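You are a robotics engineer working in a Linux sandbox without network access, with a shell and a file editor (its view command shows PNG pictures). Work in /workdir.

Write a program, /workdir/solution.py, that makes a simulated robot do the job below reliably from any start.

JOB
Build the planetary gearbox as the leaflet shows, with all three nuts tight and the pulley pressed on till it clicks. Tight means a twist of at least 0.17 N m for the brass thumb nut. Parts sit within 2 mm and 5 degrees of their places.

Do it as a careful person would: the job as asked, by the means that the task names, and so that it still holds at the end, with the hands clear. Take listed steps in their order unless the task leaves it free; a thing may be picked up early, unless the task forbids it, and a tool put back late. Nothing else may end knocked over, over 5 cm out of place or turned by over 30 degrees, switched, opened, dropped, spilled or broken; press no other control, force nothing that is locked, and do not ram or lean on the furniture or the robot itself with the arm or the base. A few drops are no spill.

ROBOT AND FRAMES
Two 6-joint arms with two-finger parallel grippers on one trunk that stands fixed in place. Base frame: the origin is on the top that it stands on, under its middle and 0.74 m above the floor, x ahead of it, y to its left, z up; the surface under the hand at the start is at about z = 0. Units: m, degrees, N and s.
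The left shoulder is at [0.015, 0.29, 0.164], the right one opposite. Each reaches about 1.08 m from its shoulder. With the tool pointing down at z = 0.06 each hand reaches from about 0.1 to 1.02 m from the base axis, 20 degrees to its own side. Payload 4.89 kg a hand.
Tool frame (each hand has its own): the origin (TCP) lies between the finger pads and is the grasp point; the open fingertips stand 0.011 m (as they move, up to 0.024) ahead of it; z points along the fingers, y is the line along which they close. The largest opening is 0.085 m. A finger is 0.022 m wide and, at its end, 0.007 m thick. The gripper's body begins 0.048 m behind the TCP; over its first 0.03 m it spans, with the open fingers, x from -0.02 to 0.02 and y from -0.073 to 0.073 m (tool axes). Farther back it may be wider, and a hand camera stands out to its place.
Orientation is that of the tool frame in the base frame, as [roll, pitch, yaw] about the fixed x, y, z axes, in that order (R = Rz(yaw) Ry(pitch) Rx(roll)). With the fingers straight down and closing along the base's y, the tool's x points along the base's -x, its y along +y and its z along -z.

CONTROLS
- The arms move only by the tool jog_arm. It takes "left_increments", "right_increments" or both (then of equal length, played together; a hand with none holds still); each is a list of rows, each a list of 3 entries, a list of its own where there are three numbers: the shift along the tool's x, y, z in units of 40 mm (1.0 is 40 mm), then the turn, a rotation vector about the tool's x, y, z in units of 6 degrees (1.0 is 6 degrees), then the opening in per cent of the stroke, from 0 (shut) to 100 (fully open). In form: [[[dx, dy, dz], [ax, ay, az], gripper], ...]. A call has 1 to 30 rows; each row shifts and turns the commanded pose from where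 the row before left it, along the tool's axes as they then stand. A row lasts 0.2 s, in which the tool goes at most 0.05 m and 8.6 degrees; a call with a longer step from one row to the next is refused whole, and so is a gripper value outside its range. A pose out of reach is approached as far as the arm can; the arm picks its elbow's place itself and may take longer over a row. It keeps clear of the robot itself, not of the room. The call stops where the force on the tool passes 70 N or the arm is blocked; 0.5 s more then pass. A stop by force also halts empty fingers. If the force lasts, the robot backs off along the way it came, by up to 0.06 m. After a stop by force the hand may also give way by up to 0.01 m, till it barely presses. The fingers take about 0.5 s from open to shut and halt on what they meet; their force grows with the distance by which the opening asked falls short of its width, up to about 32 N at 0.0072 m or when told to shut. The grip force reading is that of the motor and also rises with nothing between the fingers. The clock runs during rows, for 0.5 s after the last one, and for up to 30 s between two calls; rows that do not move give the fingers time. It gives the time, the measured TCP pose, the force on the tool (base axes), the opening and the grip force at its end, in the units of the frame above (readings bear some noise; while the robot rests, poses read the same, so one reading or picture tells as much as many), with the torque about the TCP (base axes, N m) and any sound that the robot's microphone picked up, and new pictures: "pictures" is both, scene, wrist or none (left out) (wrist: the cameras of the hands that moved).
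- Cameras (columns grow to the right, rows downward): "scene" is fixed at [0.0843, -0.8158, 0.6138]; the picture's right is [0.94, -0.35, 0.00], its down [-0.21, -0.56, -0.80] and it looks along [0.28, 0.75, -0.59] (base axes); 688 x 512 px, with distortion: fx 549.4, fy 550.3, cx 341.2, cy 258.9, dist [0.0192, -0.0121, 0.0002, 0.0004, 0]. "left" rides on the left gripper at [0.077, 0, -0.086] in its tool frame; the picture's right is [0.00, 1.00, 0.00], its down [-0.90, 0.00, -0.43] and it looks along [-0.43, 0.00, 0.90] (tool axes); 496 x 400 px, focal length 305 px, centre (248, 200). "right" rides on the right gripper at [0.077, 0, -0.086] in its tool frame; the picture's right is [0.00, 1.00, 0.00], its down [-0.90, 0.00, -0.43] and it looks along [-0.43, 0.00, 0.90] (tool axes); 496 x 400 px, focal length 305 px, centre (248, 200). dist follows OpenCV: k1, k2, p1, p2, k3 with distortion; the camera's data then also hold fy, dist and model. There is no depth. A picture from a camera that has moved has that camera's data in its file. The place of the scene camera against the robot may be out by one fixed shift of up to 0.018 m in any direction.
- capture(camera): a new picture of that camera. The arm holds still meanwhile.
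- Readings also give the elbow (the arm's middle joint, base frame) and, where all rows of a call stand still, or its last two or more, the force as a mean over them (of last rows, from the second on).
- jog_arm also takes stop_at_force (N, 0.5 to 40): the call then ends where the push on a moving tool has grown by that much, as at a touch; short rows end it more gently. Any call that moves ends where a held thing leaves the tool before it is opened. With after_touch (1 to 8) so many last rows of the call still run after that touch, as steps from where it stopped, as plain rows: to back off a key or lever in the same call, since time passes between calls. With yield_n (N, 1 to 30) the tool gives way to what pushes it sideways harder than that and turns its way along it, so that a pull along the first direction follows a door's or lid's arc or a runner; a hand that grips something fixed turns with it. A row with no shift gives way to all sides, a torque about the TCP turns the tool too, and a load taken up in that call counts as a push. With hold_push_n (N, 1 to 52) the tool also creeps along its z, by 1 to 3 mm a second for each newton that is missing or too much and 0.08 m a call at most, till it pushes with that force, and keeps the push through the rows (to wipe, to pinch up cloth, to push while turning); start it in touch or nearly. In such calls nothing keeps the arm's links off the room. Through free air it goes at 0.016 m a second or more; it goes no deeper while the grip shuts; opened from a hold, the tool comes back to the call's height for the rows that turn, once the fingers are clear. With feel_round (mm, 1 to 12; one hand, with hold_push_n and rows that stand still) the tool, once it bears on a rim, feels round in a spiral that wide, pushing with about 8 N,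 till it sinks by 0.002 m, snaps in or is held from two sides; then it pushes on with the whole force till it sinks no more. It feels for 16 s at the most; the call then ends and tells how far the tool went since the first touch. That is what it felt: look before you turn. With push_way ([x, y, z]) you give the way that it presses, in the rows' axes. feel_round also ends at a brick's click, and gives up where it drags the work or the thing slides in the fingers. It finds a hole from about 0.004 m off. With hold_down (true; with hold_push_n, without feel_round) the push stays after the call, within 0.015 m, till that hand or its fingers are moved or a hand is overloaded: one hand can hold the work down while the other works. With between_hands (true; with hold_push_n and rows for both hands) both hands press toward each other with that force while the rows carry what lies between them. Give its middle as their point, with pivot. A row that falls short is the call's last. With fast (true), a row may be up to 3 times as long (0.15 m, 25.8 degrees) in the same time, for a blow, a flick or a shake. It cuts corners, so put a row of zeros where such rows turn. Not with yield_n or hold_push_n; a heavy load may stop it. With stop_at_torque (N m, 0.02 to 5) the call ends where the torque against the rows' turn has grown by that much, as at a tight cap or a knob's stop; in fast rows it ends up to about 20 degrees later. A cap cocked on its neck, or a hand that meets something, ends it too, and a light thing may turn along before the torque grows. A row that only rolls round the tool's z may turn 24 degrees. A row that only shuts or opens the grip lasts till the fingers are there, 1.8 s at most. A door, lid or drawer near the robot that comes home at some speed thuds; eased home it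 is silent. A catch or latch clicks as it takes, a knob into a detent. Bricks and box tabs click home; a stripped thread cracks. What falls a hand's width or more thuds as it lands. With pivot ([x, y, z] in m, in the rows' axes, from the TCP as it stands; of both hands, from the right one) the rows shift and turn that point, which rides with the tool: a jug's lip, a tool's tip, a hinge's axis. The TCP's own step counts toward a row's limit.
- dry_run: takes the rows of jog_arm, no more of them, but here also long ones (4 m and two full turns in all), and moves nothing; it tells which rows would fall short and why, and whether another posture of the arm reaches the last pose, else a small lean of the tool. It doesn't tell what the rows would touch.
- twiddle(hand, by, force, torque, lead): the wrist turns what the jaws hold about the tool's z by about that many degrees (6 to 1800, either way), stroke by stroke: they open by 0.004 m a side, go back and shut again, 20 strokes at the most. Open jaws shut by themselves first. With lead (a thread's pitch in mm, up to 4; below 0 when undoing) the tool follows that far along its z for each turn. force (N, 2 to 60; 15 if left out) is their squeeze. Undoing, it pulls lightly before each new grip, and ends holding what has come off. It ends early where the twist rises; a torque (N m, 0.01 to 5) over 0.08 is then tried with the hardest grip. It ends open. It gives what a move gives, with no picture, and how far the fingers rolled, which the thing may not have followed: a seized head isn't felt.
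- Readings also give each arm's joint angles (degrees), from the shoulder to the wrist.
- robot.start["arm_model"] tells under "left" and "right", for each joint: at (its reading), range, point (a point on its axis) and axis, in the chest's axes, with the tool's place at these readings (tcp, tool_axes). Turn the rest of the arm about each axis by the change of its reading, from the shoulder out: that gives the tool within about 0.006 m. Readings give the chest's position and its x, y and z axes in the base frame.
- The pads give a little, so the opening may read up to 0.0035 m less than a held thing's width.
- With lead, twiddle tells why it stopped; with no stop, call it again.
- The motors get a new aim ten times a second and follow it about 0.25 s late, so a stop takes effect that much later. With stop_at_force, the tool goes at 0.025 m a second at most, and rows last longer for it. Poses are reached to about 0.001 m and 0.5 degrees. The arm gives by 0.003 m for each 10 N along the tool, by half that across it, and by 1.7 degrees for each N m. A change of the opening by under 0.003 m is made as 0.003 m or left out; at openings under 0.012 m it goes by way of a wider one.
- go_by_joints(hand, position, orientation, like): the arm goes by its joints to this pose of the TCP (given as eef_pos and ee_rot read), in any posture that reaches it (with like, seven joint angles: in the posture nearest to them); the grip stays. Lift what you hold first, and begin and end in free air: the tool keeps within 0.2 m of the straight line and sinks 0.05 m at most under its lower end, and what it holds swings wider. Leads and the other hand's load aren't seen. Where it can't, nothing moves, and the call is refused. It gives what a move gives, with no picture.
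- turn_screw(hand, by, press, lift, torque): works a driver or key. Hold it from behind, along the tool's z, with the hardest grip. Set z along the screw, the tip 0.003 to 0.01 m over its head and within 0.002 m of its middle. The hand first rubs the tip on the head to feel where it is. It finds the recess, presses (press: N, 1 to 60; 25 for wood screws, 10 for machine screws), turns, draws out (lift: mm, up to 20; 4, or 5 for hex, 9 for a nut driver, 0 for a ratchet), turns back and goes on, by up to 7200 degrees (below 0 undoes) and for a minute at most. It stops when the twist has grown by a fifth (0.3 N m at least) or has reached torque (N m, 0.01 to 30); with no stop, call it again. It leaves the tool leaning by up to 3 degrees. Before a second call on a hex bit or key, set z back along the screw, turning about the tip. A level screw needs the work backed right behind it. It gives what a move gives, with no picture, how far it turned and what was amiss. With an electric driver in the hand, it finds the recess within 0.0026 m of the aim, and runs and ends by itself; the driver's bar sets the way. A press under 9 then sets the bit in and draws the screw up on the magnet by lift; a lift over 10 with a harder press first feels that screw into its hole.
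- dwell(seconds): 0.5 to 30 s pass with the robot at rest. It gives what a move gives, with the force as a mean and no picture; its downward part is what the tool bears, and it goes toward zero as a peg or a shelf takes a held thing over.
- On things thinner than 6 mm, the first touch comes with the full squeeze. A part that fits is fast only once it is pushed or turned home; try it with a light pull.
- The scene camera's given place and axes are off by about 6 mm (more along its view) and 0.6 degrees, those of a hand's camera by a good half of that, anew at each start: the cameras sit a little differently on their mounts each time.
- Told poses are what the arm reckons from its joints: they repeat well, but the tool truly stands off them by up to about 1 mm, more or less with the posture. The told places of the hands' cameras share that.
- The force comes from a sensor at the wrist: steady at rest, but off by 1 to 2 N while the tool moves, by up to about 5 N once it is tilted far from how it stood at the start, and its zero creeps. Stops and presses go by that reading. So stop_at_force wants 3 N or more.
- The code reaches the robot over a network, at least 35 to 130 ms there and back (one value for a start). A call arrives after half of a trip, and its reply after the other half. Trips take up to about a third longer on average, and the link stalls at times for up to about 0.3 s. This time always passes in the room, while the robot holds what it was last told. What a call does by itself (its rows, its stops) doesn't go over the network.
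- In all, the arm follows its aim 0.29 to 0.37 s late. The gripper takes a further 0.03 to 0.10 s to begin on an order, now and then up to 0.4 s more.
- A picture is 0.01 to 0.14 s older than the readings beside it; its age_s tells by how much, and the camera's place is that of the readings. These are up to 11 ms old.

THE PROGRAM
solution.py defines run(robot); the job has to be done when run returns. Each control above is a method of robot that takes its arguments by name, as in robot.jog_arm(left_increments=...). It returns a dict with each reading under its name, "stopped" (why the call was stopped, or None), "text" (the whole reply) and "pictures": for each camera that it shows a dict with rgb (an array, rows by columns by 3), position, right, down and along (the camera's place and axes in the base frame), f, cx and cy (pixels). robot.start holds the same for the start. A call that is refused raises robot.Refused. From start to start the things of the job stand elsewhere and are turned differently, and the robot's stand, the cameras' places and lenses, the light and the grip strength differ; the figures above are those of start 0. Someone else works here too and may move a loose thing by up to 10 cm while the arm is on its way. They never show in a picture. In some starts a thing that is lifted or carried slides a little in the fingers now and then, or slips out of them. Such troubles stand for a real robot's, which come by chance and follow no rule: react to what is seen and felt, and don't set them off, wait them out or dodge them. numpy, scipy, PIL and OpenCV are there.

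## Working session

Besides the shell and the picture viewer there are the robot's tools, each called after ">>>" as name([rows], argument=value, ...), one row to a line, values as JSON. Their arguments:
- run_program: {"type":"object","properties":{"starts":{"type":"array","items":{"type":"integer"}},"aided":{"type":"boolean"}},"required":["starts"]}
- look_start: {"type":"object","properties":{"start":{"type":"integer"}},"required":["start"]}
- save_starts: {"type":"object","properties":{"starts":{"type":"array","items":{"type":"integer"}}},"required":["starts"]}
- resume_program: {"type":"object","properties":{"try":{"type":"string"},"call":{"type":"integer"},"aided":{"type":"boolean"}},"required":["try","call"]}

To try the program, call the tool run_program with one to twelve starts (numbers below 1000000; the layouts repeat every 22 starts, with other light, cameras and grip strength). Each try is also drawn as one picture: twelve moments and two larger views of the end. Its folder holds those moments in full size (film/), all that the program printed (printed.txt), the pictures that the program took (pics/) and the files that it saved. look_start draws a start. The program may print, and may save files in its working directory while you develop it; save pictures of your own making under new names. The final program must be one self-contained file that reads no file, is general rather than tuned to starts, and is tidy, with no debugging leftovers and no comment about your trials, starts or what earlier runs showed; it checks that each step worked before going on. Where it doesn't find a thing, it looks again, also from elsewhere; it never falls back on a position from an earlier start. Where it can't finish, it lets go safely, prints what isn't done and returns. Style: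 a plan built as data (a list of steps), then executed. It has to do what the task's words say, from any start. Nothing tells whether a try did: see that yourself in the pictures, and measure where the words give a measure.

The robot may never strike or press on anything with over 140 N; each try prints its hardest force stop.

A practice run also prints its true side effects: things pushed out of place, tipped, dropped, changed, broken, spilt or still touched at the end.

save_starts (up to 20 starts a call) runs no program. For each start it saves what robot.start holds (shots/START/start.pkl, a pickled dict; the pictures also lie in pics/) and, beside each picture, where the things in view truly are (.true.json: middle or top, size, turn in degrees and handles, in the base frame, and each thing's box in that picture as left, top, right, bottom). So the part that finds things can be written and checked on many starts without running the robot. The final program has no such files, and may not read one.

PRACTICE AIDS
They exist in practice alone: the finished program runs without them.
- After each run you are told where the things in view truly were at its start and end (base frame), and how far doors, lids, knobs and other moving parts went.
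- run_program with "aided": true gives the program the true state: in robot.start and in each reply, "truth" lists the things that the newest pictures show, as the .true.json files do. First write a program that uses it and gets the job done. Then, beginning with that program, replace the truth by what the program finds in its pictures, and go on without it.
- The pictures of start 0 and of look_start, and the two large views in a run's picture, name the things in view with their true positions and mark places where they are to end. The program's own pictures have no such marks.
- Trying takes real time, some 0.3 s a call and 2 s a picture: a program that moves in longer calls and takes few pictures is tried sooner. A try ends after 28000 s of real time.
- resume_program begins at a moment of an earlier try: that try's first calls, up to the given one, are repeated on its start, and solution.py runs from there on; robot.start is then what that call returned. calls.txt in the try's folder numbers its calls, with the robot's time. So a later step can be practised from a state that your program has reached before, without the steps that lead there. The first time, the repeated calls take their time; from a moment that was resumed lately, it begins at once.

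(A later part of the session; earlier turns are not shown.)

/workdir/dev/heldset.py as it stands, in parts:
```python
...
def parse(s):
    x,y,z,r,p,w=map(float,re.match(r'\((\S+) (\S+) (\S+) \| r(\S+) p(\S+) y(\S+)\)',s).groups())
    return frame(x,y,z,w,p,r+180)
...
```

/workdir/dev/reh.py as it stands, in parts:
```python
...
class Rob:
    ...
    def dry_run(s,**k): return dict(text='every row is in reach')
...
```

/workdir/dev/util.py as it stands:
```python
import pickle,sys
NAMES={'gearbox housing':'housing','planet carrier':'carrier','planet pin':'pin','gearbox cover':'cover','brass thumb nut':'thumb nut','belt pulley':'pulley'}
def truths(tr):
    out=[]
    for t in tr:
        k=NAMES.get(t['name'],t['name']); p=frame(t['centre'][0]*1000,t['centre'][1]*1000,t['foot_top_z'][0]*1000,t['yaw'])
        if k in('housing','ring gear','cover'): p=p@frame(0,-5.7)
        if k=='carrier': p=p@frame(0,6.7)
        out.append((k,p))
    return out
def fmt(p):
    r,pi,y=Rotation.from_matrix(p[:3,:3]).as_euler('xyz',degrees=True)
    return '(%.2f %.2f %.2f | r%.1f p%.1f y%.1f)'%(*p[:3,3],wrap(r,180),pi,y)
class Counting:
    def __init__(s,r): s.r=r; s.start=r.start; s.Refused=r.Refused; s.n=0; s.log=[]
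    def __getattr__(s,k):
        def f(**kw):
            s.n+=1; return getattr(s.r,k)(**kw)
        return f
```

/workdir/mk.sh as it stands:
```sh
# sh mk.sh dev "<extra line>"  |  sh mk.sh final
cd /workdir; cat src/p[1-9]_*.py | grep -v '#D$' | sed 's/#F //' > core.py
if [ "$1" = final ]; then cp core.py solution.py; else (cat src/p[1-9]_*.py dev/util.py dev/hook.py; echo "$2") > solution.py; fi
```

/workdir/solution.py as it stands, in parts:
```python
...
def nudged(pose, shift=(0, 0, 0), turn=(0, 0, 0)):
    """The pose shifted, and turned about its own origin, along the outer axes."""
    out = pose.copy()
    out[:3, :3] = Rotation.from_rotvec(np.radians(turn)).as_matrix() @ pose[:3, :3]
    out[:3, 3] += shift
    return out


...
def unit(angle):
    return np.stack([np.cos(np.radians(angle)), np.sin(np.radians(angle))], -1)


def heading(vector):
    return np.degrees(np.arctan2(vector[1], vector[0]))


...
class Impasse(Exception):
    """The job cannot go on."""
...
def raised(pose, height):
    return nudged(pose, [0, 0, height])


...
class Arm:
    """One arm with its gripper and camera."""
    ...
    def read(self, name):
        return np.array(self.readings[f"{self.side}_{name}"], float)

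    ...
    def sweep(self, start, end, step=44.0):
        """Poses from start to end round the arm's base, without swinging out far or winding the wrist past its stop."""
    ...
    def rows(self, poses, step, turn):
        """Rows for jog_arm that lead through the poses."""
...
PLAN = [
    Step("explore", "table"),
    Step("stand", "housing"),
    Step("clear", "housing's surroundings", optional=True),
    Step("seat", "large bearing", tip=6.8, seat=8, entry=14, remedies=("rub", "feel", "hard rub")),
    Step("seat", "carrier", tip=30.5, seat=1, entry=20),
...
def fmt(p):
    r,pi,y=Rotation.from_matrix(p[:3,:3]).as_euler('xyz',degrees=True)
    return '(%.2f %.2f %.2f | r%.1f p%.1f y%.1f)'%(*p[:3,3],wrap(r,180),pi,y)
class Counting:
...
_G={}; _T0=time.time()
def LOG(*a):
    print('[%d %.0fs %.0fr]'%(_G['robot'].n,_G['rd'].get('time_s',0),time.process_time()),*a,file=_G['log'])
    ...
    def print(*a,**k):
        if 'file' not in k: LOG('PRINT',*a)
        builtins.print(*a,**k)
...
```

```bash
cd /workdir && sh mk.sh final && wc -l solution.py && awk 'length>120{print FILENAME": "FNR": "length}' solution.py; grep -n "LOG\|DUMP\|HOOK\|SAVE\|open(\|pickle" solution.py; python3 -m pyflakes solution.py 2>&1 | head; python3 - <<'E'
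import ast,re
src=open('/workdir/solution.py').read()
t=ast.parse(src)
names=[]
for n in ast.walk(t):
    if isinstance(n,(ast.FunctionDef,ast.ClassDef)): names.append(n.name)
for n in t.body:
    if isinstance(n,ast.Assign):
        for x in ast.walk(n.targets[0]):
            if isinstance(x,ast.Name): names.append(x.id)
for n in names:
    if len(re.findall(r'\b'+n+r'\b',src))<2: print('unused',n)
# unused locals
for f in ast.walk(t):
    if isinstance(f,ast.FunctionDef):
        st={x.id for x in ast.walk(f) if isinstance(x,ast.Name) and isinstance(x.ctx,ast.Store)}|{a.arg for a in f.args.args}
        ld={x.id for x in ast.walk(f) if isinstance(x,ast.Name) and isinstance(x.ctx,ast.Load)}
        u=st-ld-{'_','self'}
        if u: print(f.name,u)
E
grep -n "#" solution.py
```

```text
1869 solution.py
python3.13: No module named pyflakes
unused __str__
explore {'step'}
clear {'step'}
12:# ---------------------------------------------------------------- frames (mm and degrees)
64:# ---------------------------------------------------------------- shapes of the parts
308:# ---------------------------------------------------------------- measuring in pictures
313:# How much a pixel speaks for a surface if it looks like: mat, light, dark, brass, blue, red.
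536:# ---------------------------------------------------------------- finding things in pictures
794:# ---------------------------------------------------------------- the arms
986:# ---------------------------------------------------------------- ways to hold a part
1117:# ---------------------------------------------------------------- the work on the table
1124:# Rounds of (x, distance to the side, height, yaw, pitch) from which each hand looks the table over.
1129:# Where to look for a missing part, in this order: all over the table, or under one of the wide parts.
1150:    # ---- moving about
1198:    # ---- looking
1318:    # ---- taking and setting down
1456:# ---------------------------------------------------------------- the plan
1776:    # ---- the actions of the plan: each makes one attempt, and tells whether the step is done
```

```bash
cd /workdir && python3 - <<'E'
p='src/p1_shapes.py'
s=open(p).read()
if not s.startswith('"""'):
    s='''"""Builds the planetary gearbox. PLAN lists the steps; each part is found by laying a model of it on the hand cameras'
pictures, fitted by feel, and looked at in its seat before the next step begins."""
'''+s
open(p,'w').write(s)
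E
sh mk.sh final && head -5 solution.py && awk 'length>120' solution.py; python3 -c "import solution" && cp solution.py dev/final_a.py && md5sum solution.py; free -g
```

```text
"""Builds the planetary gearbox. PLAN lists the steps; each part is found by laying a model of it on the hand cameras'
pictures, fitted by feel, and looked at in its seat before the next step begins."""
import itertools
from contextlib import contextmanager
from dataclasses import dataclass, replace
19617ad41f218f085741f8f51b8c530c  solution.py
               total        used        free      shared  buff/cache   available
Mem:               3           0           2           0           0           3
Swap:              0           0           0
```

>>> run_program(starts=[726,727,728,732,736,737,739,740,741,744])

```text
start 726: the program ran to its end; ended at 1336 s after 338 calls; force stops 0; side effects: none; picture: runs/033_start726/film.png
truly, at the start (base frame, m): gearbox housing middle [0.398, -0.022, 0.034], turned 30.0 degrees; large bearing middle [0.121, 0.098, 0.006], turned 155.0 degrees; planet carrier middle [0.177, 0.305, 0.021], turned -98.0 degrees; planet pin middle [0.21, -0.04, 0.015], turned 167.0 degrees; planet gear middle [0.477, 0.21, 0.011], turned -79.0 degrees; planet pin middle [0.43, 0.267, 0.015], turned 112.0 degrees; planet gear middle [0.404, 0.32, 0.011], turned -21.0 degrees; planet pin middle [0.2, 0.023, 0.015], turned -6.0 degrees; planet gear middle [0.227, 0.168, 0.011], turned 109.0 degrees; ring gear middle [0.357, -0.177, 0.007], turned -84.0 degrees; sun gear middle [0.2, -0.088, 0.03], turned -136.0 degrees; gearbox cover middle [0.318, -0.314, 0.014], turned -87.0 degrees; small bearing middle [0.48, -0.313, 0.005],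 turned -20.0 degrees; brass thumb nut middle [0.215, -0.387, 0.007], turned -3.0 degrees; brass thumb nut middle [0.274, -0.456, 0.007], turned -38.0 degrees; brass thumb nut middle [0.254, -0.152, 0.007], turned 53.0 degrees
truly, at the end (base frame, m): gearbox housing middle [0.397, -0.023, 0.034], turned 30.0 degrees; planet carrier middle [0.392, -0.027, 0.022], turned -92.0 degrees; planet pin middle [0.413, -0.004, 0.039], turned 136.0 degrees; planet gear middle [0.413, -0.004, 0.041], turned -105.0 degrees; planet pin middle [0.412, -0.051, 0.039], turned 73.0 degrees; planet gear middle [0.372, -0.026, 0.041], turned -56.0 degrees; planet pin middle [0.372, -0.026, 0.039], turned 23.0 degrees; planet gear middle [0.412, -0.051, 0.041], turned 87.0 degrees; ring gear middle [0.405, -0.027, 0.037], turned -90.0 degrees; sun gear middle [0.399, -0.027, 0.06], turned -98.0 degrees; gearbox cover middle [0.405, -0.027, 0.058], turned -90.0 degrees; small bearing middle [0.399, -0.027, 0.071], turned 31.0 degrees; brass thumb nut middle [0.373, -0.074, 0.069], turned 44.0 degrees; brass thumb nut middle [0.453, -0.027, 0.069], turned 13.0 degrees; brass thumb nut middle [0.372, 0.019, 0.069], turned 22.0 degrees; belt pulley middle [0.399, -0.027, 0.085], turned -43.0 degrees
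While trying to seat the planet gear: the planet gear slipped out of the fingers.
The gearbox is built.

start 727: the program ran to its end; ended at 543 s after 354 calls; force stops 0; side effects: none; picture: runs/033_start727/film.png
truly, at the start (base frame, m): gearbox housing middle [0.308, 0.027, 0.034], turned -92.0 degrees; large bearing middle [0.186, 0.104, 0.006], turned -12.0 degrees; planet carrier middle [0.191, 0.299, 0.021], turned -38.0 degrees; planet pin middle [0.126, 0.129, 0.015], turned -146.0 degrees; planet gear middle [0.211, -0.115, 0.011], turned 88.0 degrees; planet pin middle [0.408, -0.033, 0.015], turned -52.0 degrees; planet gear middle [0.427, 0.138, 0.011], turned -25.0 degrees; planet pin middle [0.366, -0.064, 0.015], turned -11.0 degrees; planet gear middle [0.364, 0.365, 0.011], turned 120.0 degrees; ring gear middle [0.314, -0.146, 0.007], turned -97.0 degrees; sun gear middle [0.126, 0.041, 0.03], turned -17.0 degrees; gearbox cover middle [0.249, -0.302, 0.014], turned -167.0 degrees; small bearing middle [0.494, -0.333, 0.005], turned -47.0 degrees; brass thumb nut middle [0.397, 0.041, 0.007], turned 61.0 degrees; brass thumb nut middle [0.433, -0.232, 0.007], turned -175.0 degrees; brass thumb nut middle [0.442, -0.068, 0.007], turned -103.0 degrees
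truly, at the end (base frame, m): gearbox housing middle [0.308, 0.027, 0.034], turned -92.0 degrees; planet carrier middle [0.295, 0.028, 0.022], turned -92.0 degrees; planet pin middle [0.126, 0.129, 0.015], turned -146.0 degrees; planet gear middle [0.211, -0.115, 0.011], turned 88.0 degrees; planet pin middle [0.408, -0.033, 0.015], turned -52.0 degrees; planet gear middle [0.427, 0.138, 0.011], turned -25.0 degrees; planet pin middle [0.366, -0.064, 0.015], turned -11.0 degrees; planet gear middle [0.364, 0.365, 0.011], turned 120.0 degrees; ring gear middle [0.314, -0.146, 0.007], turned -97.0 degrees; sun gear middle [0.126, 0.041, 0.03], turned -17.0 degrees; small bearing middle [0.494, -0.333, 0.005], turned -47.0 degrees; brass thumb nut middle [0.397, 0.041, 0.007], turned 61.0 degrees; brass thumb nut middle [0.433, -0.232, 0.007], turned -175.0 degrees; brass thumb nut middle [0.442, -0.068, 0.007], turned -103.0 degrees; belt pulley middle [0.123, -0.075, 0.008], turned 120.0 degrees; gauge rest middle [0.375, 0.81, 0.027], turned -90.0 degrees
While trying to seat the pin: the pin cannot be gripped where it lies.
While trying to seat the pin: the pin cannot be gripped where it lies.
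While trying to seat the pin: the pin cannot be gripped where it lies.
While trying to seat the pin: the pin cannot be gripped where it lies.
While trying to seat the pin: the pin cannot be gripped where it lies.
While trying to seat the pin: the pin cannot be gripped where it lies.
While trying to seat the pin: the pin cannot be gripped where it lies.
While trying to seat the pin: the pin cannot be gripped where it lies.
While trying to seat the pin: the pin cannot be gripped where it lies.
While trying to seat the pin: the pin cannot be gripped where it lies.
While trying to seat the pin: the pin cannot be gripped where it lies.
While trying to seat the pin: the pin cannot be gripped where it lies.
While trying to seat the pin: the pin cannot be gripped where it lies.
While trying to seat the pin: the pin cannot be gripped where it lies.
While trying to seat the pin: the pin cannot be gripped where it lies.
While trying to seat the pin: the pin cannot be gripped where it lies.
Stopped: no attempt to seat the pin worked. Not done: seat the pin, seat the pin, seat the pin, seat the ring gear, seat the planet gear, seat the planet gear, seat the planet gear, seat the sun gear, seat the cover, screw the thumb nut, screw the thumb nut, screw the thumb nut, seat the small bearing, seat the pulley, press the pulley.

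start 728: the program ran to its end; ended at 1458 s after 338 calls; force stops 0; side effects: none; picture: runs/033_start728/film.png
truly, at the start (base frame, m): gearbox housing middle [0.301, -0.03, 0.034], turned -90.0 degrees; large bearing middle [0.202, 0.043, 0.006], turned 5.0 degrees; planet carrier middle [0.13, 0.128, 0.021], turned 51.0 degrees; planet pin middle [0.386, -0.069, 0.015], turned -99.0 degrees; planet gear middle [0.459, 0.012, 0.011], turned 50.0 degrees; planet pin middle [0.404, -0.034, 0.015], turned -177.0 degrees; planet gear middle [0.395, 0.133, 0.011], turned 94.0 degrees; planet pin middle [0.24, 0.267, 0.015], turned -39.0 degrees; planet gear middle [0.399, 0.255, 0.011], turned 115.0 degrees; ring gear middle [0.346, -0.173, 0.007], turned 107.0 degrees; sun gear middle [0.101, -0.092, 0.03], turned -10.0 degrees; gearbox cover middle [0.298, -0.36, 0.014], turned 165.0 degrees; small bearing middle [0.223, -0.136, 0.005], turned -1.0 degrees; brass thumb nut middle [0.169, -0.011, 0.007], turned -167.0 degrees; brass thumb nut middle [0.172, -0.297, 0.007], turned 120.0 degrees; brass thumb nut middle [0.149, -0.121, 0.007], turned 127.0 degrees
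truly, at the end (base frame, m): gearbox housing middle [0.299, -0.032, 0.034], turned -90.0 degrees; planet carrier middle [0.296, -0.038, 0.022], turned 27.0 degrees; planet pin middle [0.266, -0.031, 0.039], turned -92.0 degrees; planet gear middle [0.266, -0.031, 0.041], turned 39.0 degrees; planet pin middle [0.305, -0.056, 0.039], turned 173.0 degrees; planet gear middle [0.305, -0.056, 0.041], turned 64.0 degrees; planet pin middle [0.308, -0.009, 0.039], turned -99.0 degrees; planet gear middle [0.308, -0.009, 0.041], turned 87.0 degrees; ring gear middle [0.29, -0.037, 0.037], turned 150.0 degrees; sun gear middle [0.293, -0.032, 0.06], turned -40.0 degrees; gearbox cover middle [0.299, -0.032, 0.058], turned -90.0 degrees; small bearing middle [0.293, -0.031, 0.071], turned 16.0 degrees; brass thumb nut middle [0.266, 0.015, 0.069], turned 164.0 degrees; brass thumb nut middle [0.347, -0.032, 0.069], turned 120.0 degrees; brass thumb nut middle [0.266, -0.078, 0.069], turned 73.0 degrees; belt pulley middle [0.293, -0.032, 0.085], turned 52.0 degrees
While trying to seat the large bearing: the large bearing slipped out of the fingers.
While trying to seat the planet gear: the planet gear slipped out of the fingers.
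The gearbox is built.

start 732: the program ran to its end; ended at 1441 s after 370 calls; force stops 0; side effects: none; picture: runs/033_start732/film.png
truly, at the start (base frame, m): gearbox housing middle [0.32, -0.018, 0.034], turned -177.0 degrees; large bearing middle [0.066, 0.227, 0.006], turned -92.0 degrees; planet carrier middle [0.171, 0.238, 0.021], turned -179.0 degrees; planet gear middle [0.196, 0.348, 0.011], turned -51.0 degrees; planet gear middle [0.221, 0.057, 0.011], turned 141.0 degrees; planet gear middle [0.369, 0.308, 0.011], turned -138.0 degrees; ring gear middle [0.1, -0.107, 0.007], turned 174.0 degrees; sun gear middle [0.228, 0.132, 0.03], turned 97.0 degrees; brass thumb nut middle [0.332, 0.11, 0.007], turned 24.0 degrees; brass thumb nut middle [0.316, -0.131, 0.007], turned -149.0 degrees; brass thumb nut middle [0.35, 0.222, 0.007], turned -159.0 degrees; belt pulley middle [0.176, 0.166, 0.008], turned -4.0 degrees; gearbox leaflet middle [0.536, 0.118, 0.133], turned -91.0 degrees
truly, at the end (base frame, m): gearbox housing middle [0.319, -0.019, 0.034], turned -177.0 degrees; ring gear middle [0.319, -0.019, 0.037], turned -177.0 degrees; sun gear middle [0.319, -0.014, 0.06], turned 96.0 degrees; gearbox cover middle [0.319, -0.019, 0.058], turned -177.0 degrees; small bearing middle [0.319, -0.014, 0.071], turned 17.0 degrees; brass thumb nut middle [0.321, -0.068, 0.069], turned -8.0 degrees; brass thumb nut middle [0.27, 0.011, 0.069], turned -155.0 degrees; brass thumb nut middle [0.364, 0.016, 0.069], turned 159.0 degrees; belt pulley middle [0.319, -0.014, 0.085], turned -3.0 degrees; dial gauge middle [0.325, 0.836, 0.065], turned -90.0 degrees; gauge rest middle [0.325, 0.86, 0.027], turned -90.0 degrees
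While trying to screw the thumb nut: the fingers did not get hold of the thumb nut.
While trying to screw the thumb nut: the thumb nut slipped out of the fingers.
The gearbox is built.

start 736: the program ran to its end; ended at 1232 s after 312 calls; force stops 1, the hardest at 70 N; side effects: none; picture: runs/033_start736/film.png
truly, at the start (base frame, m): gearbox housing middle [0.334, 0.04, 0.034], turned 179.0 degrees; large bearing middle [0.434, 0.266, 0.006], turned -148.0 degrees; planet carrier middle [0.231, 0.368, 0.021], turned -91.0 degrees; planet pin middle [0.332, 0.13, 0.015], turned 63.0 degrees; planet gear middle [0.276, -0.058, 0.011], turned -56.0 degrees; planet pin middle [0.201, 0.243, 0.015], turned -111.0 degrees; planet gear middle [0.45, 0.363, 0.011], turned -6.0 degrees; planet pin middle [0.378, 0.282, 0.015], turned -19.0 degrees; planet gear middle [0.155, 0.298, 0.011], turned 73.0 degrees; ring gear middle [0.162, 0.115, 0.007], turned 50.0 degrees; sun gear middle [0.5, -0.308, 0.03], turned 65.0 degrees; gearbox cover middle [0.23, -0.202, 0.014], turned -60.0 degrees; small bearing middle [0.363, -0.096, 0.005], turned -102.0 degrees; brass thumb nut middle [0.441, 0.11, 0.007], turned -175.0 degrees; brass thumb nut middle [0.429, -0.162, 0.007], turned 76.0 degrees; brass thumb nut middle [0.486, -0.251, 0.007], turned -129.0 degrees
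truly, at the end (base frame, m): gearbox housing middle [0.334, 0.039, 0.034], turned 179.0 degrees; planet carrier middle [0.334, 0.051, 0.022], turned 177.0 degrees; planet pin middle [0.335, 0.071, 0.039], turned 4.0 degrees; planet gear middle [0.309, 0.032, 0.041], turned -53.0 degrees; planet pin middle [0.309, 0.032, 0.039], turned -93.0 degrees; planet gear middle [0.356, 0.029, 0.041], turned -53.0 degrees; planet pin middle [0.356, 0.029, 0.039], turned -60.0 degrees; planet gear middle [0.335, 0.071, 0.041], turned 42.0 degrees; ring gear middle [0.329, 0.047, 0.037], turned 58.0 degrees; gearbox cover middle [0.339, 0.047, 0.058], turned -62.0 degrees; small bearing middle [0.334, 0.044, 0.071], turned -72.0 degrees; brass thumb nut middle [0.381, 0.07, 0.069], turned 152.0 degrees; brass thumb nut middle [0.288, 0.073, 0.069], turned 90.0 degrees; brass thumb nut middle [0.332, -0.01, 0.069], turned -121.0 degrees; belt pulley middle [0.333, 0.044, 0.085], turned 30.0 degrees
The gearbox is built.

start 737: the program ran to its end; ended at 1450 s after 383 calls; force stops 0; side effects: none; picture: runs/033_start737/film.png
truly, at the start (base frame, m): gearbox housing middle [0.271, 0.015, 0.034], turned -11.0 degrees; large bearing middle [0.125, -0.081, 0.006], turned -143.0 degrees; planet carrier middle [0.019, 0.199, 0.021], turned 91.0 degrees; planet gear middle [0.13, 0.094, 0.011], turned -129.0 degrees; planet gear middle [0.381, 0.217, 0.011], turned -9.0 degrees; planet gear middle [0.422, 0.145, 0.011], turned 173.0 degrees; ring gear middle [0.303, -0.147, 0.007], turned -66.0 degrees; sun gear middle [0.061, -0.1, 0.03], turned -96.0 degrees; gearbox cover middle [0.302, -0.4, 0.014], turned 138.0 degrees; small bearing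 middle [0.386, 0.018, 0.005], turned -157.0 degrees; brass thumb nut middle [0.142, -0.001, 0.007], turned -178.0 degrees; brass thumb nut middle [0.189, -0.106, 0.007], turned -32.0 degrees; brass thumb nut middle [0.407, -0.219, 0.007], turned 15.0 degrees; belt pulley middle [0.132, -0.195, 0.008], turned -174.0 degrees; gearbox leaflet middle [0.571, -0.038, 0.133], turned -90.0 degrees; shaft rest middle [0.26, 0.22, 0.011], turned -90.0 degrees
truly, at the end (base frame, m): gearbox housing middle [0.269, 0.013, 0.034], turned -11.0 degrees; planet carrier middle [0.274, 0.01, 0.022], turned 111.0 degrees; planet pin middle [0.293, 0.017, 0.039], turned -37.0 degrees; planet gear middle [0.247, 0.025, 0.041], turned -127.0 degrees; planet pin middle [0.247, 0.025, 0.039], turned 55.0 degrees; planet gear middle [0.293, 0.017, 0.041], turned -32.0 degrees; planet pin middle [0.264, -0.019, 0.039], turned -148.0 degrees; planet gear middle [0.264, -0.019, 0.041], turned 136.0 degrees; ring gear middle [0.269, 0.014, 0.037], turned -11.0 degrees; gearbox cover middle [0.272, 0.004, 0.058], turned -131.0 degrees; small bearing middle [0.268, 0.008, 0.071], turned -147.0 degrees; brass thumb nut middle [0.278, 0.061, 0.069], turned 131.0 degrees; brass thumb nut middle [0.217, -0.01, 0.069], turned -48.0 degrees; brass thumb nut middle [0.309, -0.027, 0.069], turned 15.0 degrees; belt pulley middle [0.268, 0.008, 0.085], turned -166.0 degrees
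While trying to seat the cover: the cover slipped out of the fingers.
While trying to screw the thumb nut: the thumb nut slipped out of the fingers.
The gearbox is built.

start 739: the program ran to its end; ended at 1405 s after 362 calls; force stops 0; side effects: none; picture: runs/033_start739/film.png
truly, at the start (base frame, m): gearbox housing middle [0.181, -0.045, 0.034], turned 1.0 degrees; large bearing middle [0.12, 0.287, 0.006], turned -147.0 degrees; planet carrier middle [0.226, 0.073, 0.021], turned 17.0 degrees; planet pin middle [0.125, 0.061, 0.015], turned 174.0 degrees; planet gear middle [0.464, 0.031, 0.011], turned 158.0 degrees; planet pin middle [0.447, 0.274, 0.015], turned 60.0 degrees; planet gear middle [0.374, 0.127, 0.011], turned -92.0 degrees; planet pin middle [0.45, 0.182, 0.015], turned 27.0 degrees; planet gear middle [0.358, 0.046, 0.011], turned 100.0 degrees; ring gear middle [0.394, -0.182, 0.007], turned -96.0 degrees; gearbox cover middle [0.331, -0.33, 0.014], turned -90.0 degrees; small bearing middle [0.424, -0.059, 0.005], turned 40.0 degrees; brass thumb nut middle [0.262, -0.454, 0.007], turned 146.0 degrees; brass thumb nut middle [0.295, -0.032, 0.007], turned 19.0 degrees; brass thumb nut middle [0.449, -0.372, 0.007], turned 132.0 degrees; belt pulley middle [0.168, -0.193, 0.008], turned 25.0 degrees
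truly, at the end (base frame, m): gearbox housing middle [0.18, -0.048, 0.034], turned 1.0 degrees; planet carrier middle [0.18, -0.06, 0.022], turned 1.0 degrees; planet pin middle [0.156, -0.04, 0.039], turned -144.0 degrees; planet gear middle [0.18, -0.08, 0.041], turned 173.0 degrees; planet pin middle [0.203, -0.039, 0.039], turned -55.0 degrees; planet pin middle [0.18, -0.08, 0.039], turned -32.0 degrees; planet gear middle [0.203, -0.039, 0.041], turned 101.0 degrees; ring gear middle [0.185, -0.056, 0.037], turned -119.0 degrees; sun gear middle [0.18, -0.053, 0.06], turned -146.0 degrees; gearbox cover middle [0.18, -0.047, 0.058], turned 1.0 degrees; small bearing middle [0.18, -0.053, 0.071], turned 71.0 degrees; brass thumb nut middle [0.227, -0.08, 0.069], turned -137.0 degrees; brass thumb nut middle [0.179, 0.001, 0.069], turned 10.0 degrees; belt pulley middle [0.18, -0.053, 0.085], turned 66.0 degrees
While trying to screw the thumb nut: the thumb nut slipped out of the fingers.
The gearbox is built.

start 740: the program ran to its end; ended at 1348 s after 355 calls; force stops 0; side effects: none; picture: runs/033_start740/film.png
truly, at the start (base frame, m): gearbox housing middle [0.298, 0.066, 0.034], turned -84.0 degrees; planet carrier middle [0.449, 0.14, 0.021], turned -9.0 degrees; planet pin middle [0.357, 0.163, 0.015], turned 33.0 degrees; planet gear middle [0.267, 0.404, 0.011], turned -22.0 degrees; planet pin middle [0.377, 0.235, 0.015], turned 130.0 degrees; planet gear middle [0.45, 0.234, 0.011], turned -93.0 degrees; planet pin middle [0.219, 0.223, 0.015], turned 151.0 degrees; planet gear middle [0.41, 0.309, 0.011], turned -4.0 degrees; sun gear middle [0.156, 0.105, 0.03], turned 148.0 degrees; gearbox cover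 middle [0.193, -0.151, 0.014], turned -178.0 degrees; small bearing middle [0.171, 0.042, 0.005], turned -73.0 degrees; brass thumb nut middle [0.278, -0.297, 0.007], turned 52.0 degrees; brass thumb nut middle [0.474, -0.012, 0.007], turned 111.0 degrees; brass thumb nut middle [0.222, -0.258, 0.007], turned -164.0 degrees; belt pulley middle [0.155, -0.023, 0.008], turned 23.0 degrees; gearbox leaflet middle [0.613, 0.123, 0.133], turned -91.0 degrees
truly, at the end (base frame, m): gearbox housing middle [0.297, 0.064, 0.034], turned -84.0 degrees; planet carrier middle [0.284, 0.063, 0.022], turned -85.0 degrees; planet pin middle [0.303, 0.088, 0.039], turned -31.0 degrees; planet gear middle [0.306, 0.042, 0.041], turned -100.0 degrees; planet pin middle [0.264, 0.061, 0.039], turned 116.0 degrees; planet gear middle [0.303, 0.088, 0.041], turned -125.0 degrees; planet pin middle [0.307, 0.042, 0.039], turned -173.0 degrees; planet gear middle [0.265, 0.061, 0.041], turned -53.0 degrees; ring gear middle [0.297, 0.064, 0.037], turned -84.0 degrees; sun gear middle [0.291, 0.064, 0.06], turned 152.0 degrees; gearbox cover middle [0.289, 0.058, 0.058], turned 156.0 degrees; small bearing middle [0.291, 0.064, 0.071], turned -87.0 degrees; brass thumb nut middle [0.269, 0.014, 0.069], turned 68.0 degrees; brass thumb nut middle [0.259, 0.108, 0.069], turned -17.0 degrees; brass thumb nut middle [0.345, 0.069, 0.069], turned -166.0 degrees; belt pulley middle [0.291, 0.064, 0.085], turned 12.0 degrees
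While trying to seat the planet gear: the planet gear slipped out of the fingers.
The gearbox is built.

start 741: the program ran to its end; ended at 1353 s after 358 calls; force stops 0; side effects: none; picture: runs/033_start741/film.png
truly, at the start (base frame, m): gearbox housing middle [0.178, -0.08, 0.034], turned -177.0 degrees; large bearing middle [0.435, 0.256, 0.006], turned -12.0 degrees; planet carrier middle [0.353, 0.368, 0.021], turned 27.0 degrees; planet pin middle [0.472, 0.192, 0.015], turned -108.0 degrees; planet gear middle [0.069, 0.082, 0.011], turned 174.0 degrees; planet gear middle [0.347, -0.021, 0.011], turned -56.0 degrees; planet gear middle [0.392, 0.102, 0.011], turned -2.0 degrees; ring gear middle [0.311, -0.139, 0.007], turned 88.0 degrees; sun gear middle [0.482, 0.013, 0.03], turned -91.0 degrees; gearbox cover middle [0.511, -0.22, 0.014], turned 92.0 degrees; small bearing middle [0.083, -0.077, 0.005], turned 106.0 degrees; brass thumb nut middle [0.239, 0.18, 0.007], turned 91.0 degrees; brass thumb nut middle [0.361, 0.036, 0.007], turned 157.0 degrees; brass thumb nut middle [0.419, -0.094, 0.007], turned -75.0 degrees; belt pulley middle [0.263, 0.039, 0.008], turned -172.0 degrees; gearbox leaflet middle [0.617, 0.072, 0.133], turned -89.0 degrees
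truly, at the end (base frame, m): gearbox housing middle [0.177, -0.082, 0.034], turned -176.0 degrees; ring gear middle [0.171, -0.074, 0.037], turned 64.0 degrees; gearbox cover middle [0.177, -0.082, 0.058], turned -176.0 degrees; small bearing middle [0.177, -0.076, 0.071], turned 89.0 degrees; brass thumb nut middle [0.221, -0.046, 0.069], turned 46.0 degrees; brass thumb nut middle [0.18, -0.13, 0.069], turned 134.0 degrees; brass thumb nut middle [0.128, -0.052, 0.069], turned -67.0 degrees; belt pulley middle [0.177, -0.076, 0.085], turned -176.0 degrees; dial gauge middle [0.375, 0.786, 0.065], turned -90.0 degrees; gauge rest middle [0.375, 0.81, 0.027], turned -90.0 degrees
While trying to seat the planet gear: the fingers did not get hold of the planet gear.
The gearbox is built.

start 744: the program ran to its end; ended at 1284 s after 309 calls; force stops 0; side effects: none; picture: runs/033_start744/film.png
truly, at the start (base frame, m): gearbox housing middle [0.311, -0.012, 0.034], turned -92.0 degrees; large bearing middle [0.198, 0.129, 0.006], turned -74.0 degrees; planet carrier middle [0.412, 0.112, 0.021], turned -18.0 degrees; planet gear middle [0.109, 0.011, 0.011], turned -138.0 degrees; planet pin middle [0.386, 0.172, 0.015], turned 2.0 degrees; planet gear middle [0.464, -0.051, 0.011], turned 6.0 degrees; planet gear middle [0.431, 0.226, 0.011], turned 25.0 degrees; ring gear middle [0.317, -0.146, 0.007], turned -85.0 degrees; sun gear middle [0.261, -0.318, 0.03], turned 176.0 degrees; gearbox cover middle [0.349, -0.438, 0.014], turned 86.0 degrees; small bearing middle [0.158, -0.067, 0.005], turned 144.0 degrees; brass thumb nut middle [0.459, -0.153, 0.007], turned 179.0 degrees; brass thumb nut middle [0.42, -0.302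, 0.007], turned 68.0 degrees; brass thumb nut middle [0.413, 0.022, 0.007], turned 72.0 degrees; belt pulley middle [0.201, -0.203, 0.008], turned 62.0 degrees; gearbox leaflet middle [0.601, -0.016, 0.133], turned -89.0 degrees
truly, at the end (base frame, m): gearbox housing middle [0.31, -0.013, 0.034], turned -93.0 degrees; planet carrier middle [0.298, -0.012, 0.022], turned -95.0 degrees; planet pin middle [0.277, -0.01, 0.039], turned 128.0 degrees; planet gear middle [0.277, -0.01, 0.041], turned -178.0 degrees; planet pin middle [0.316, -0.037, 0.039], turned -40.0 degrees; planet gear middle [0.316, -0.037, 0.041], turned -12.0 degrees; planet pin middle [0.32, 0.01, 0.039], turned -83.0 degrees; planet gear middle [0.32, 0.01, 0.041], turned -10.0 degrees; ring gear middle [0.309, -0.013, 0.037], turned -93.0 degrees; gearbox cover middle [0.301, -0.017, 0.058], turned 147.0 degrees; brass thumb nut middle [0.275, -0.058, 0.069], turned 176.0 degrees; brass thumb nut middle [0.279, 0.035, 0.069], turned 103.0 degrees; brass thumb nut middle [0.358, -0.015, 0.069], turned 35.0 degrees; belt pulley middle [0.304, -0.012, 0.085], turned 90.0 degrees; dial gauge middle [0.375, 0.736, 0.065], turned -90.0 degrees; gauge rest middle [0.375, 0.76, 0.027], turned -90.0 degrees
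While trying to seat the planet gear: the fingers did not get hold of the planet gear.
The gearbox is built.
```

View /workdir/runs/033_start727/film.png

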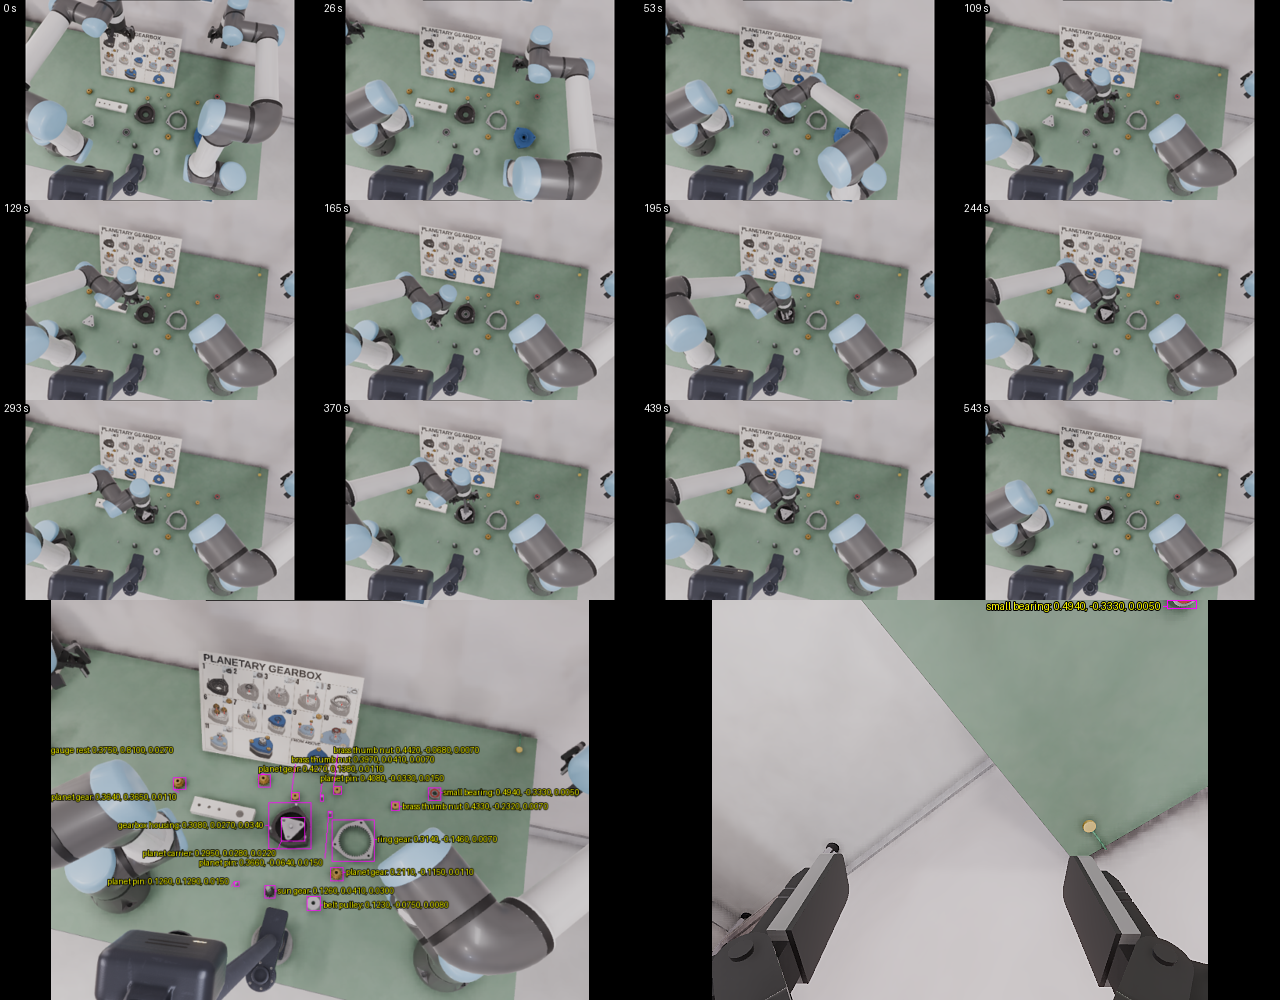

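```bash
cd /workdir; ls runs/033_start727 runs/033_start727/pics | head -120 | tr '\n' ' '; echo; head -5 runs/033_start727/calls.txt | cut -c1-300; awk '{print $0}' runs/033_start727/calls.txt | cut -c1-110 | sed -n 55,110p; grep -n -i "force\|stop" runs/033_start736/calls.txt | cut -c1-200 | grep -v stop_at | head
```

```text
runs/033_start727: calls.txt film film.png pics printed.txt solution.py  runs/033_start727/pics: 000_left.json 000_left.png 000_right.json 000_right.png 000_scene.json 000_scene.png 005_left.json 005_left.png 006_left.json 006_left.png 008_left.json 008_left.png 009_left.json 009_left.png 012_right.json 012_right.png 014_right.json 014_right.png 015_right.json 015_right.png 017_right.json 017_right.png 018_right.json 018_right.png 020_right.json 020_right.png 021_right.json 021_right.png 023_right.json 023_right.png 026_left.json 026_left.png 028_left.json 028_left.png 029_left.json 029_left.png 031_left.json 031_left.png 032_left.json 032_left.png 034_left.json 034_left.png 037_left.json 037_left.png 043_left.json 043_left.png 052_left.json 052_left.png 053_left.json 053_left.png 058_left.json 058_left.png 073_left.json 073_left.png 079_left.json 079_left.png 088_left.json 088_left.png 089_left.json 089_left.png 105_left.json 105_left.png 106_left.json 106_left.png 108_left.json 108_left.png 109_left.json 109_left.png 125_left.json 125_left.png 126_left.json 126_left.png 127_left.json 127_left.png 129_left.json 129_left.png 144_left.json 144_left.png 145_left.json 145_left.png 147_left.json 147_left.png 148_left.json 148_left.png 163_left.json 163_left.png 165_left.json 165_left.png 166_left.json 166_left.png 167_left.json 167_left.png 183_left.json 183_left.png 184_left.json 184_left.png 185_left.json 185_left.png 187_left.json 187_left.png 202_left.json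 202_left.png 203_left.json 203_left.png 205_left.json 205_left.png 206_left.json 206_left.png 221_left.json 221_left.png 222_left.json 
1 1.1 s jog_arm
2 2.2 s jog_arm
3 6.0 s jog_arm
4 8.5 s jog_arm
5 11.4 s jog_arm
55 173.7 s jog_arm
56 174.9 s dry_run
57 176.9 s jog_arm
58 178.8 s jog_arm
59 180.1 s jog_arm
60 185.1 s jog_arm
61 187.5 s jog_arm
62 188.6 s jog_arm
63 189.7 s jog_arm
64 194.1 s jog_arm
65 195.2 s jog_arm
66 196.5 s jog_arm
67 199.6 s jog_arm
68 205.2 s jog_arm
69 206.0 s dry_run
70 206.1 s dry_run
71 206.3 s dry_run
72 206.4 s dry_run
73 206.5 s dry_run
74 206.7 s dry_run
75 206.8 s dry_run
76 206.9 s dry_run
77 207.0 s dry_run
78 207.1 s dry_run
79 207.3 s dry_run
80 207.4 s dry_run
81 207.5 s dry_run
82 207.6 s dry_run
83 213.0 s jog_arm
84 218.3 s jog_arm
85 222.5 s jog_arm
86 228.3 s jog_arm
87 229.2 s dry_run
88 229.4 s dry_run
89 229.5 s dry_run
90 229.6 s dry_run
91 229.7 s dry_run
92 229.8 s dry_run
93 229.9 s dry_run
94 230.1 s dry_run
95 230.2 s dry_run
96 230.3 s dry_run
97 230.4 s dry_run
98 230.6 s dry_run
99 230.7 s dry_run
100 230.8 s dry_run
101 234.7 s jog_arm
102 240.2 s jog_arm
103 244.3 s jog_arm
104 250.1 s jog_arm
105 250.9 s dry_run
106 251.1 s dry_run
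107 251.2 s dry_run
108 251.3 s dry_run
109 251.5 s dry_run
110 251.6 s dry_run
```

```bash
cd /workdir && sh mk.sh dev "" && python3 - <<'E'
s=open('/workdir/solution.py').read()
s+='''
_reaches=Arm.reaches
def reaches(a,pose):
    tight = nudged(pose, [*4 * unit(heading(a.base - pose[:2, 3])), 0])
    r=_reaches(a,pose)
    if not r:
        _G['nr']=_G.get('nr',0)+1
        way = a.sweep(a.tool, raised(pose, 100))[::-6][::-1] + [raised(tight, z) for z in (70, 45, 20, 0)]
        LOG('no reach',a.side,fmt(pose),a.robot.dry_run(**{f"{a.side}_increments": a.rows(way, 400, 90)})['text'][:300])
        if _G['nr']>30: raise Impasse('dev')
    return r
Arm.reaches=reaches
'''
open('/workdir/solution.py','w').write(s)
E
awk '{if(NR>1) d=$2-p; p=$2; print $0, d}' runs/033_start736/calls.txt | grep -v jog_arm | tr '\n' ';' | cut -c1-2500
```

```text
24 111.5 s dry_run 0.4;26 117.0 s dry_run 1;39 149.1 s dry_run 1.4;40 149.2 s dry_run 0.1;42 156.5 s dry_run 2.4;43 156.6 s dry_run 0.1;47 163.2 s dry_run 1.6;52 173.1 s dry_run 0.1;54 177.4 s dry_run 1.6;69 211.0 s dry_run 0.4;71 214.7 s dry_run 0.4;82 243.1 s dry_run 1.1;84 247.5 s dry_run 1.1;88 253.8 s dry_run 0.9;93 261.4 s dry_run 0.2;95 265.8 s dry_run 0.5;108 296.7 s dry_run 0.5;110 300.6 s dry_run 0.4;123 329.5 s dry_run 0.5;125 333.3 s dry_run 0.9;136 364.9 s dry_run 0.6;138 369.2 s dry_run 0.5;149 400.6 s dry_run 1.8;151 406.0 s dry_run 1.6;155 414.0 s dry_run 1.1;160 422.8 s dry_run 0.1;162 426.4 s dry_run 0.5;174 458.5 s dry_run 1.2;176 462.8 s dry_run 0.9;188 497.2 s dry_run 0;190 501.9 s dry_run 0.7;203 537.4 s dry_run 1.2;205 541.4 s dry_run 0.7;220 580.4 s dry_run 0.4;222 585.2 s dry_run 0.5;229 662.2 s twiddle 62.8;231 723.7 s twiddle 60.3;233 759.3 s twiddle 34.5;238 770.0 s dry_run 0.2;240 774.0 s dry_run 0.2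;248 852.5 s twiddle 63.1;250 914.0 s twiddle 60.4;252 948.4 s twiddle 33.3;257 959.5 s dry_run 0.5;259 963.7 s dry_run 0.5;266 1038.9 s twiddle 62.8;268 1100.0 s twiddle 60;270 1134.8 s twiddle 33.6;275 1145.7 s dry_run 0.4;277 1149.2 s dry_run 0.4;292 1182.5 s dry_run 0.4;294 1187.1 s dry_run 0.4;
```

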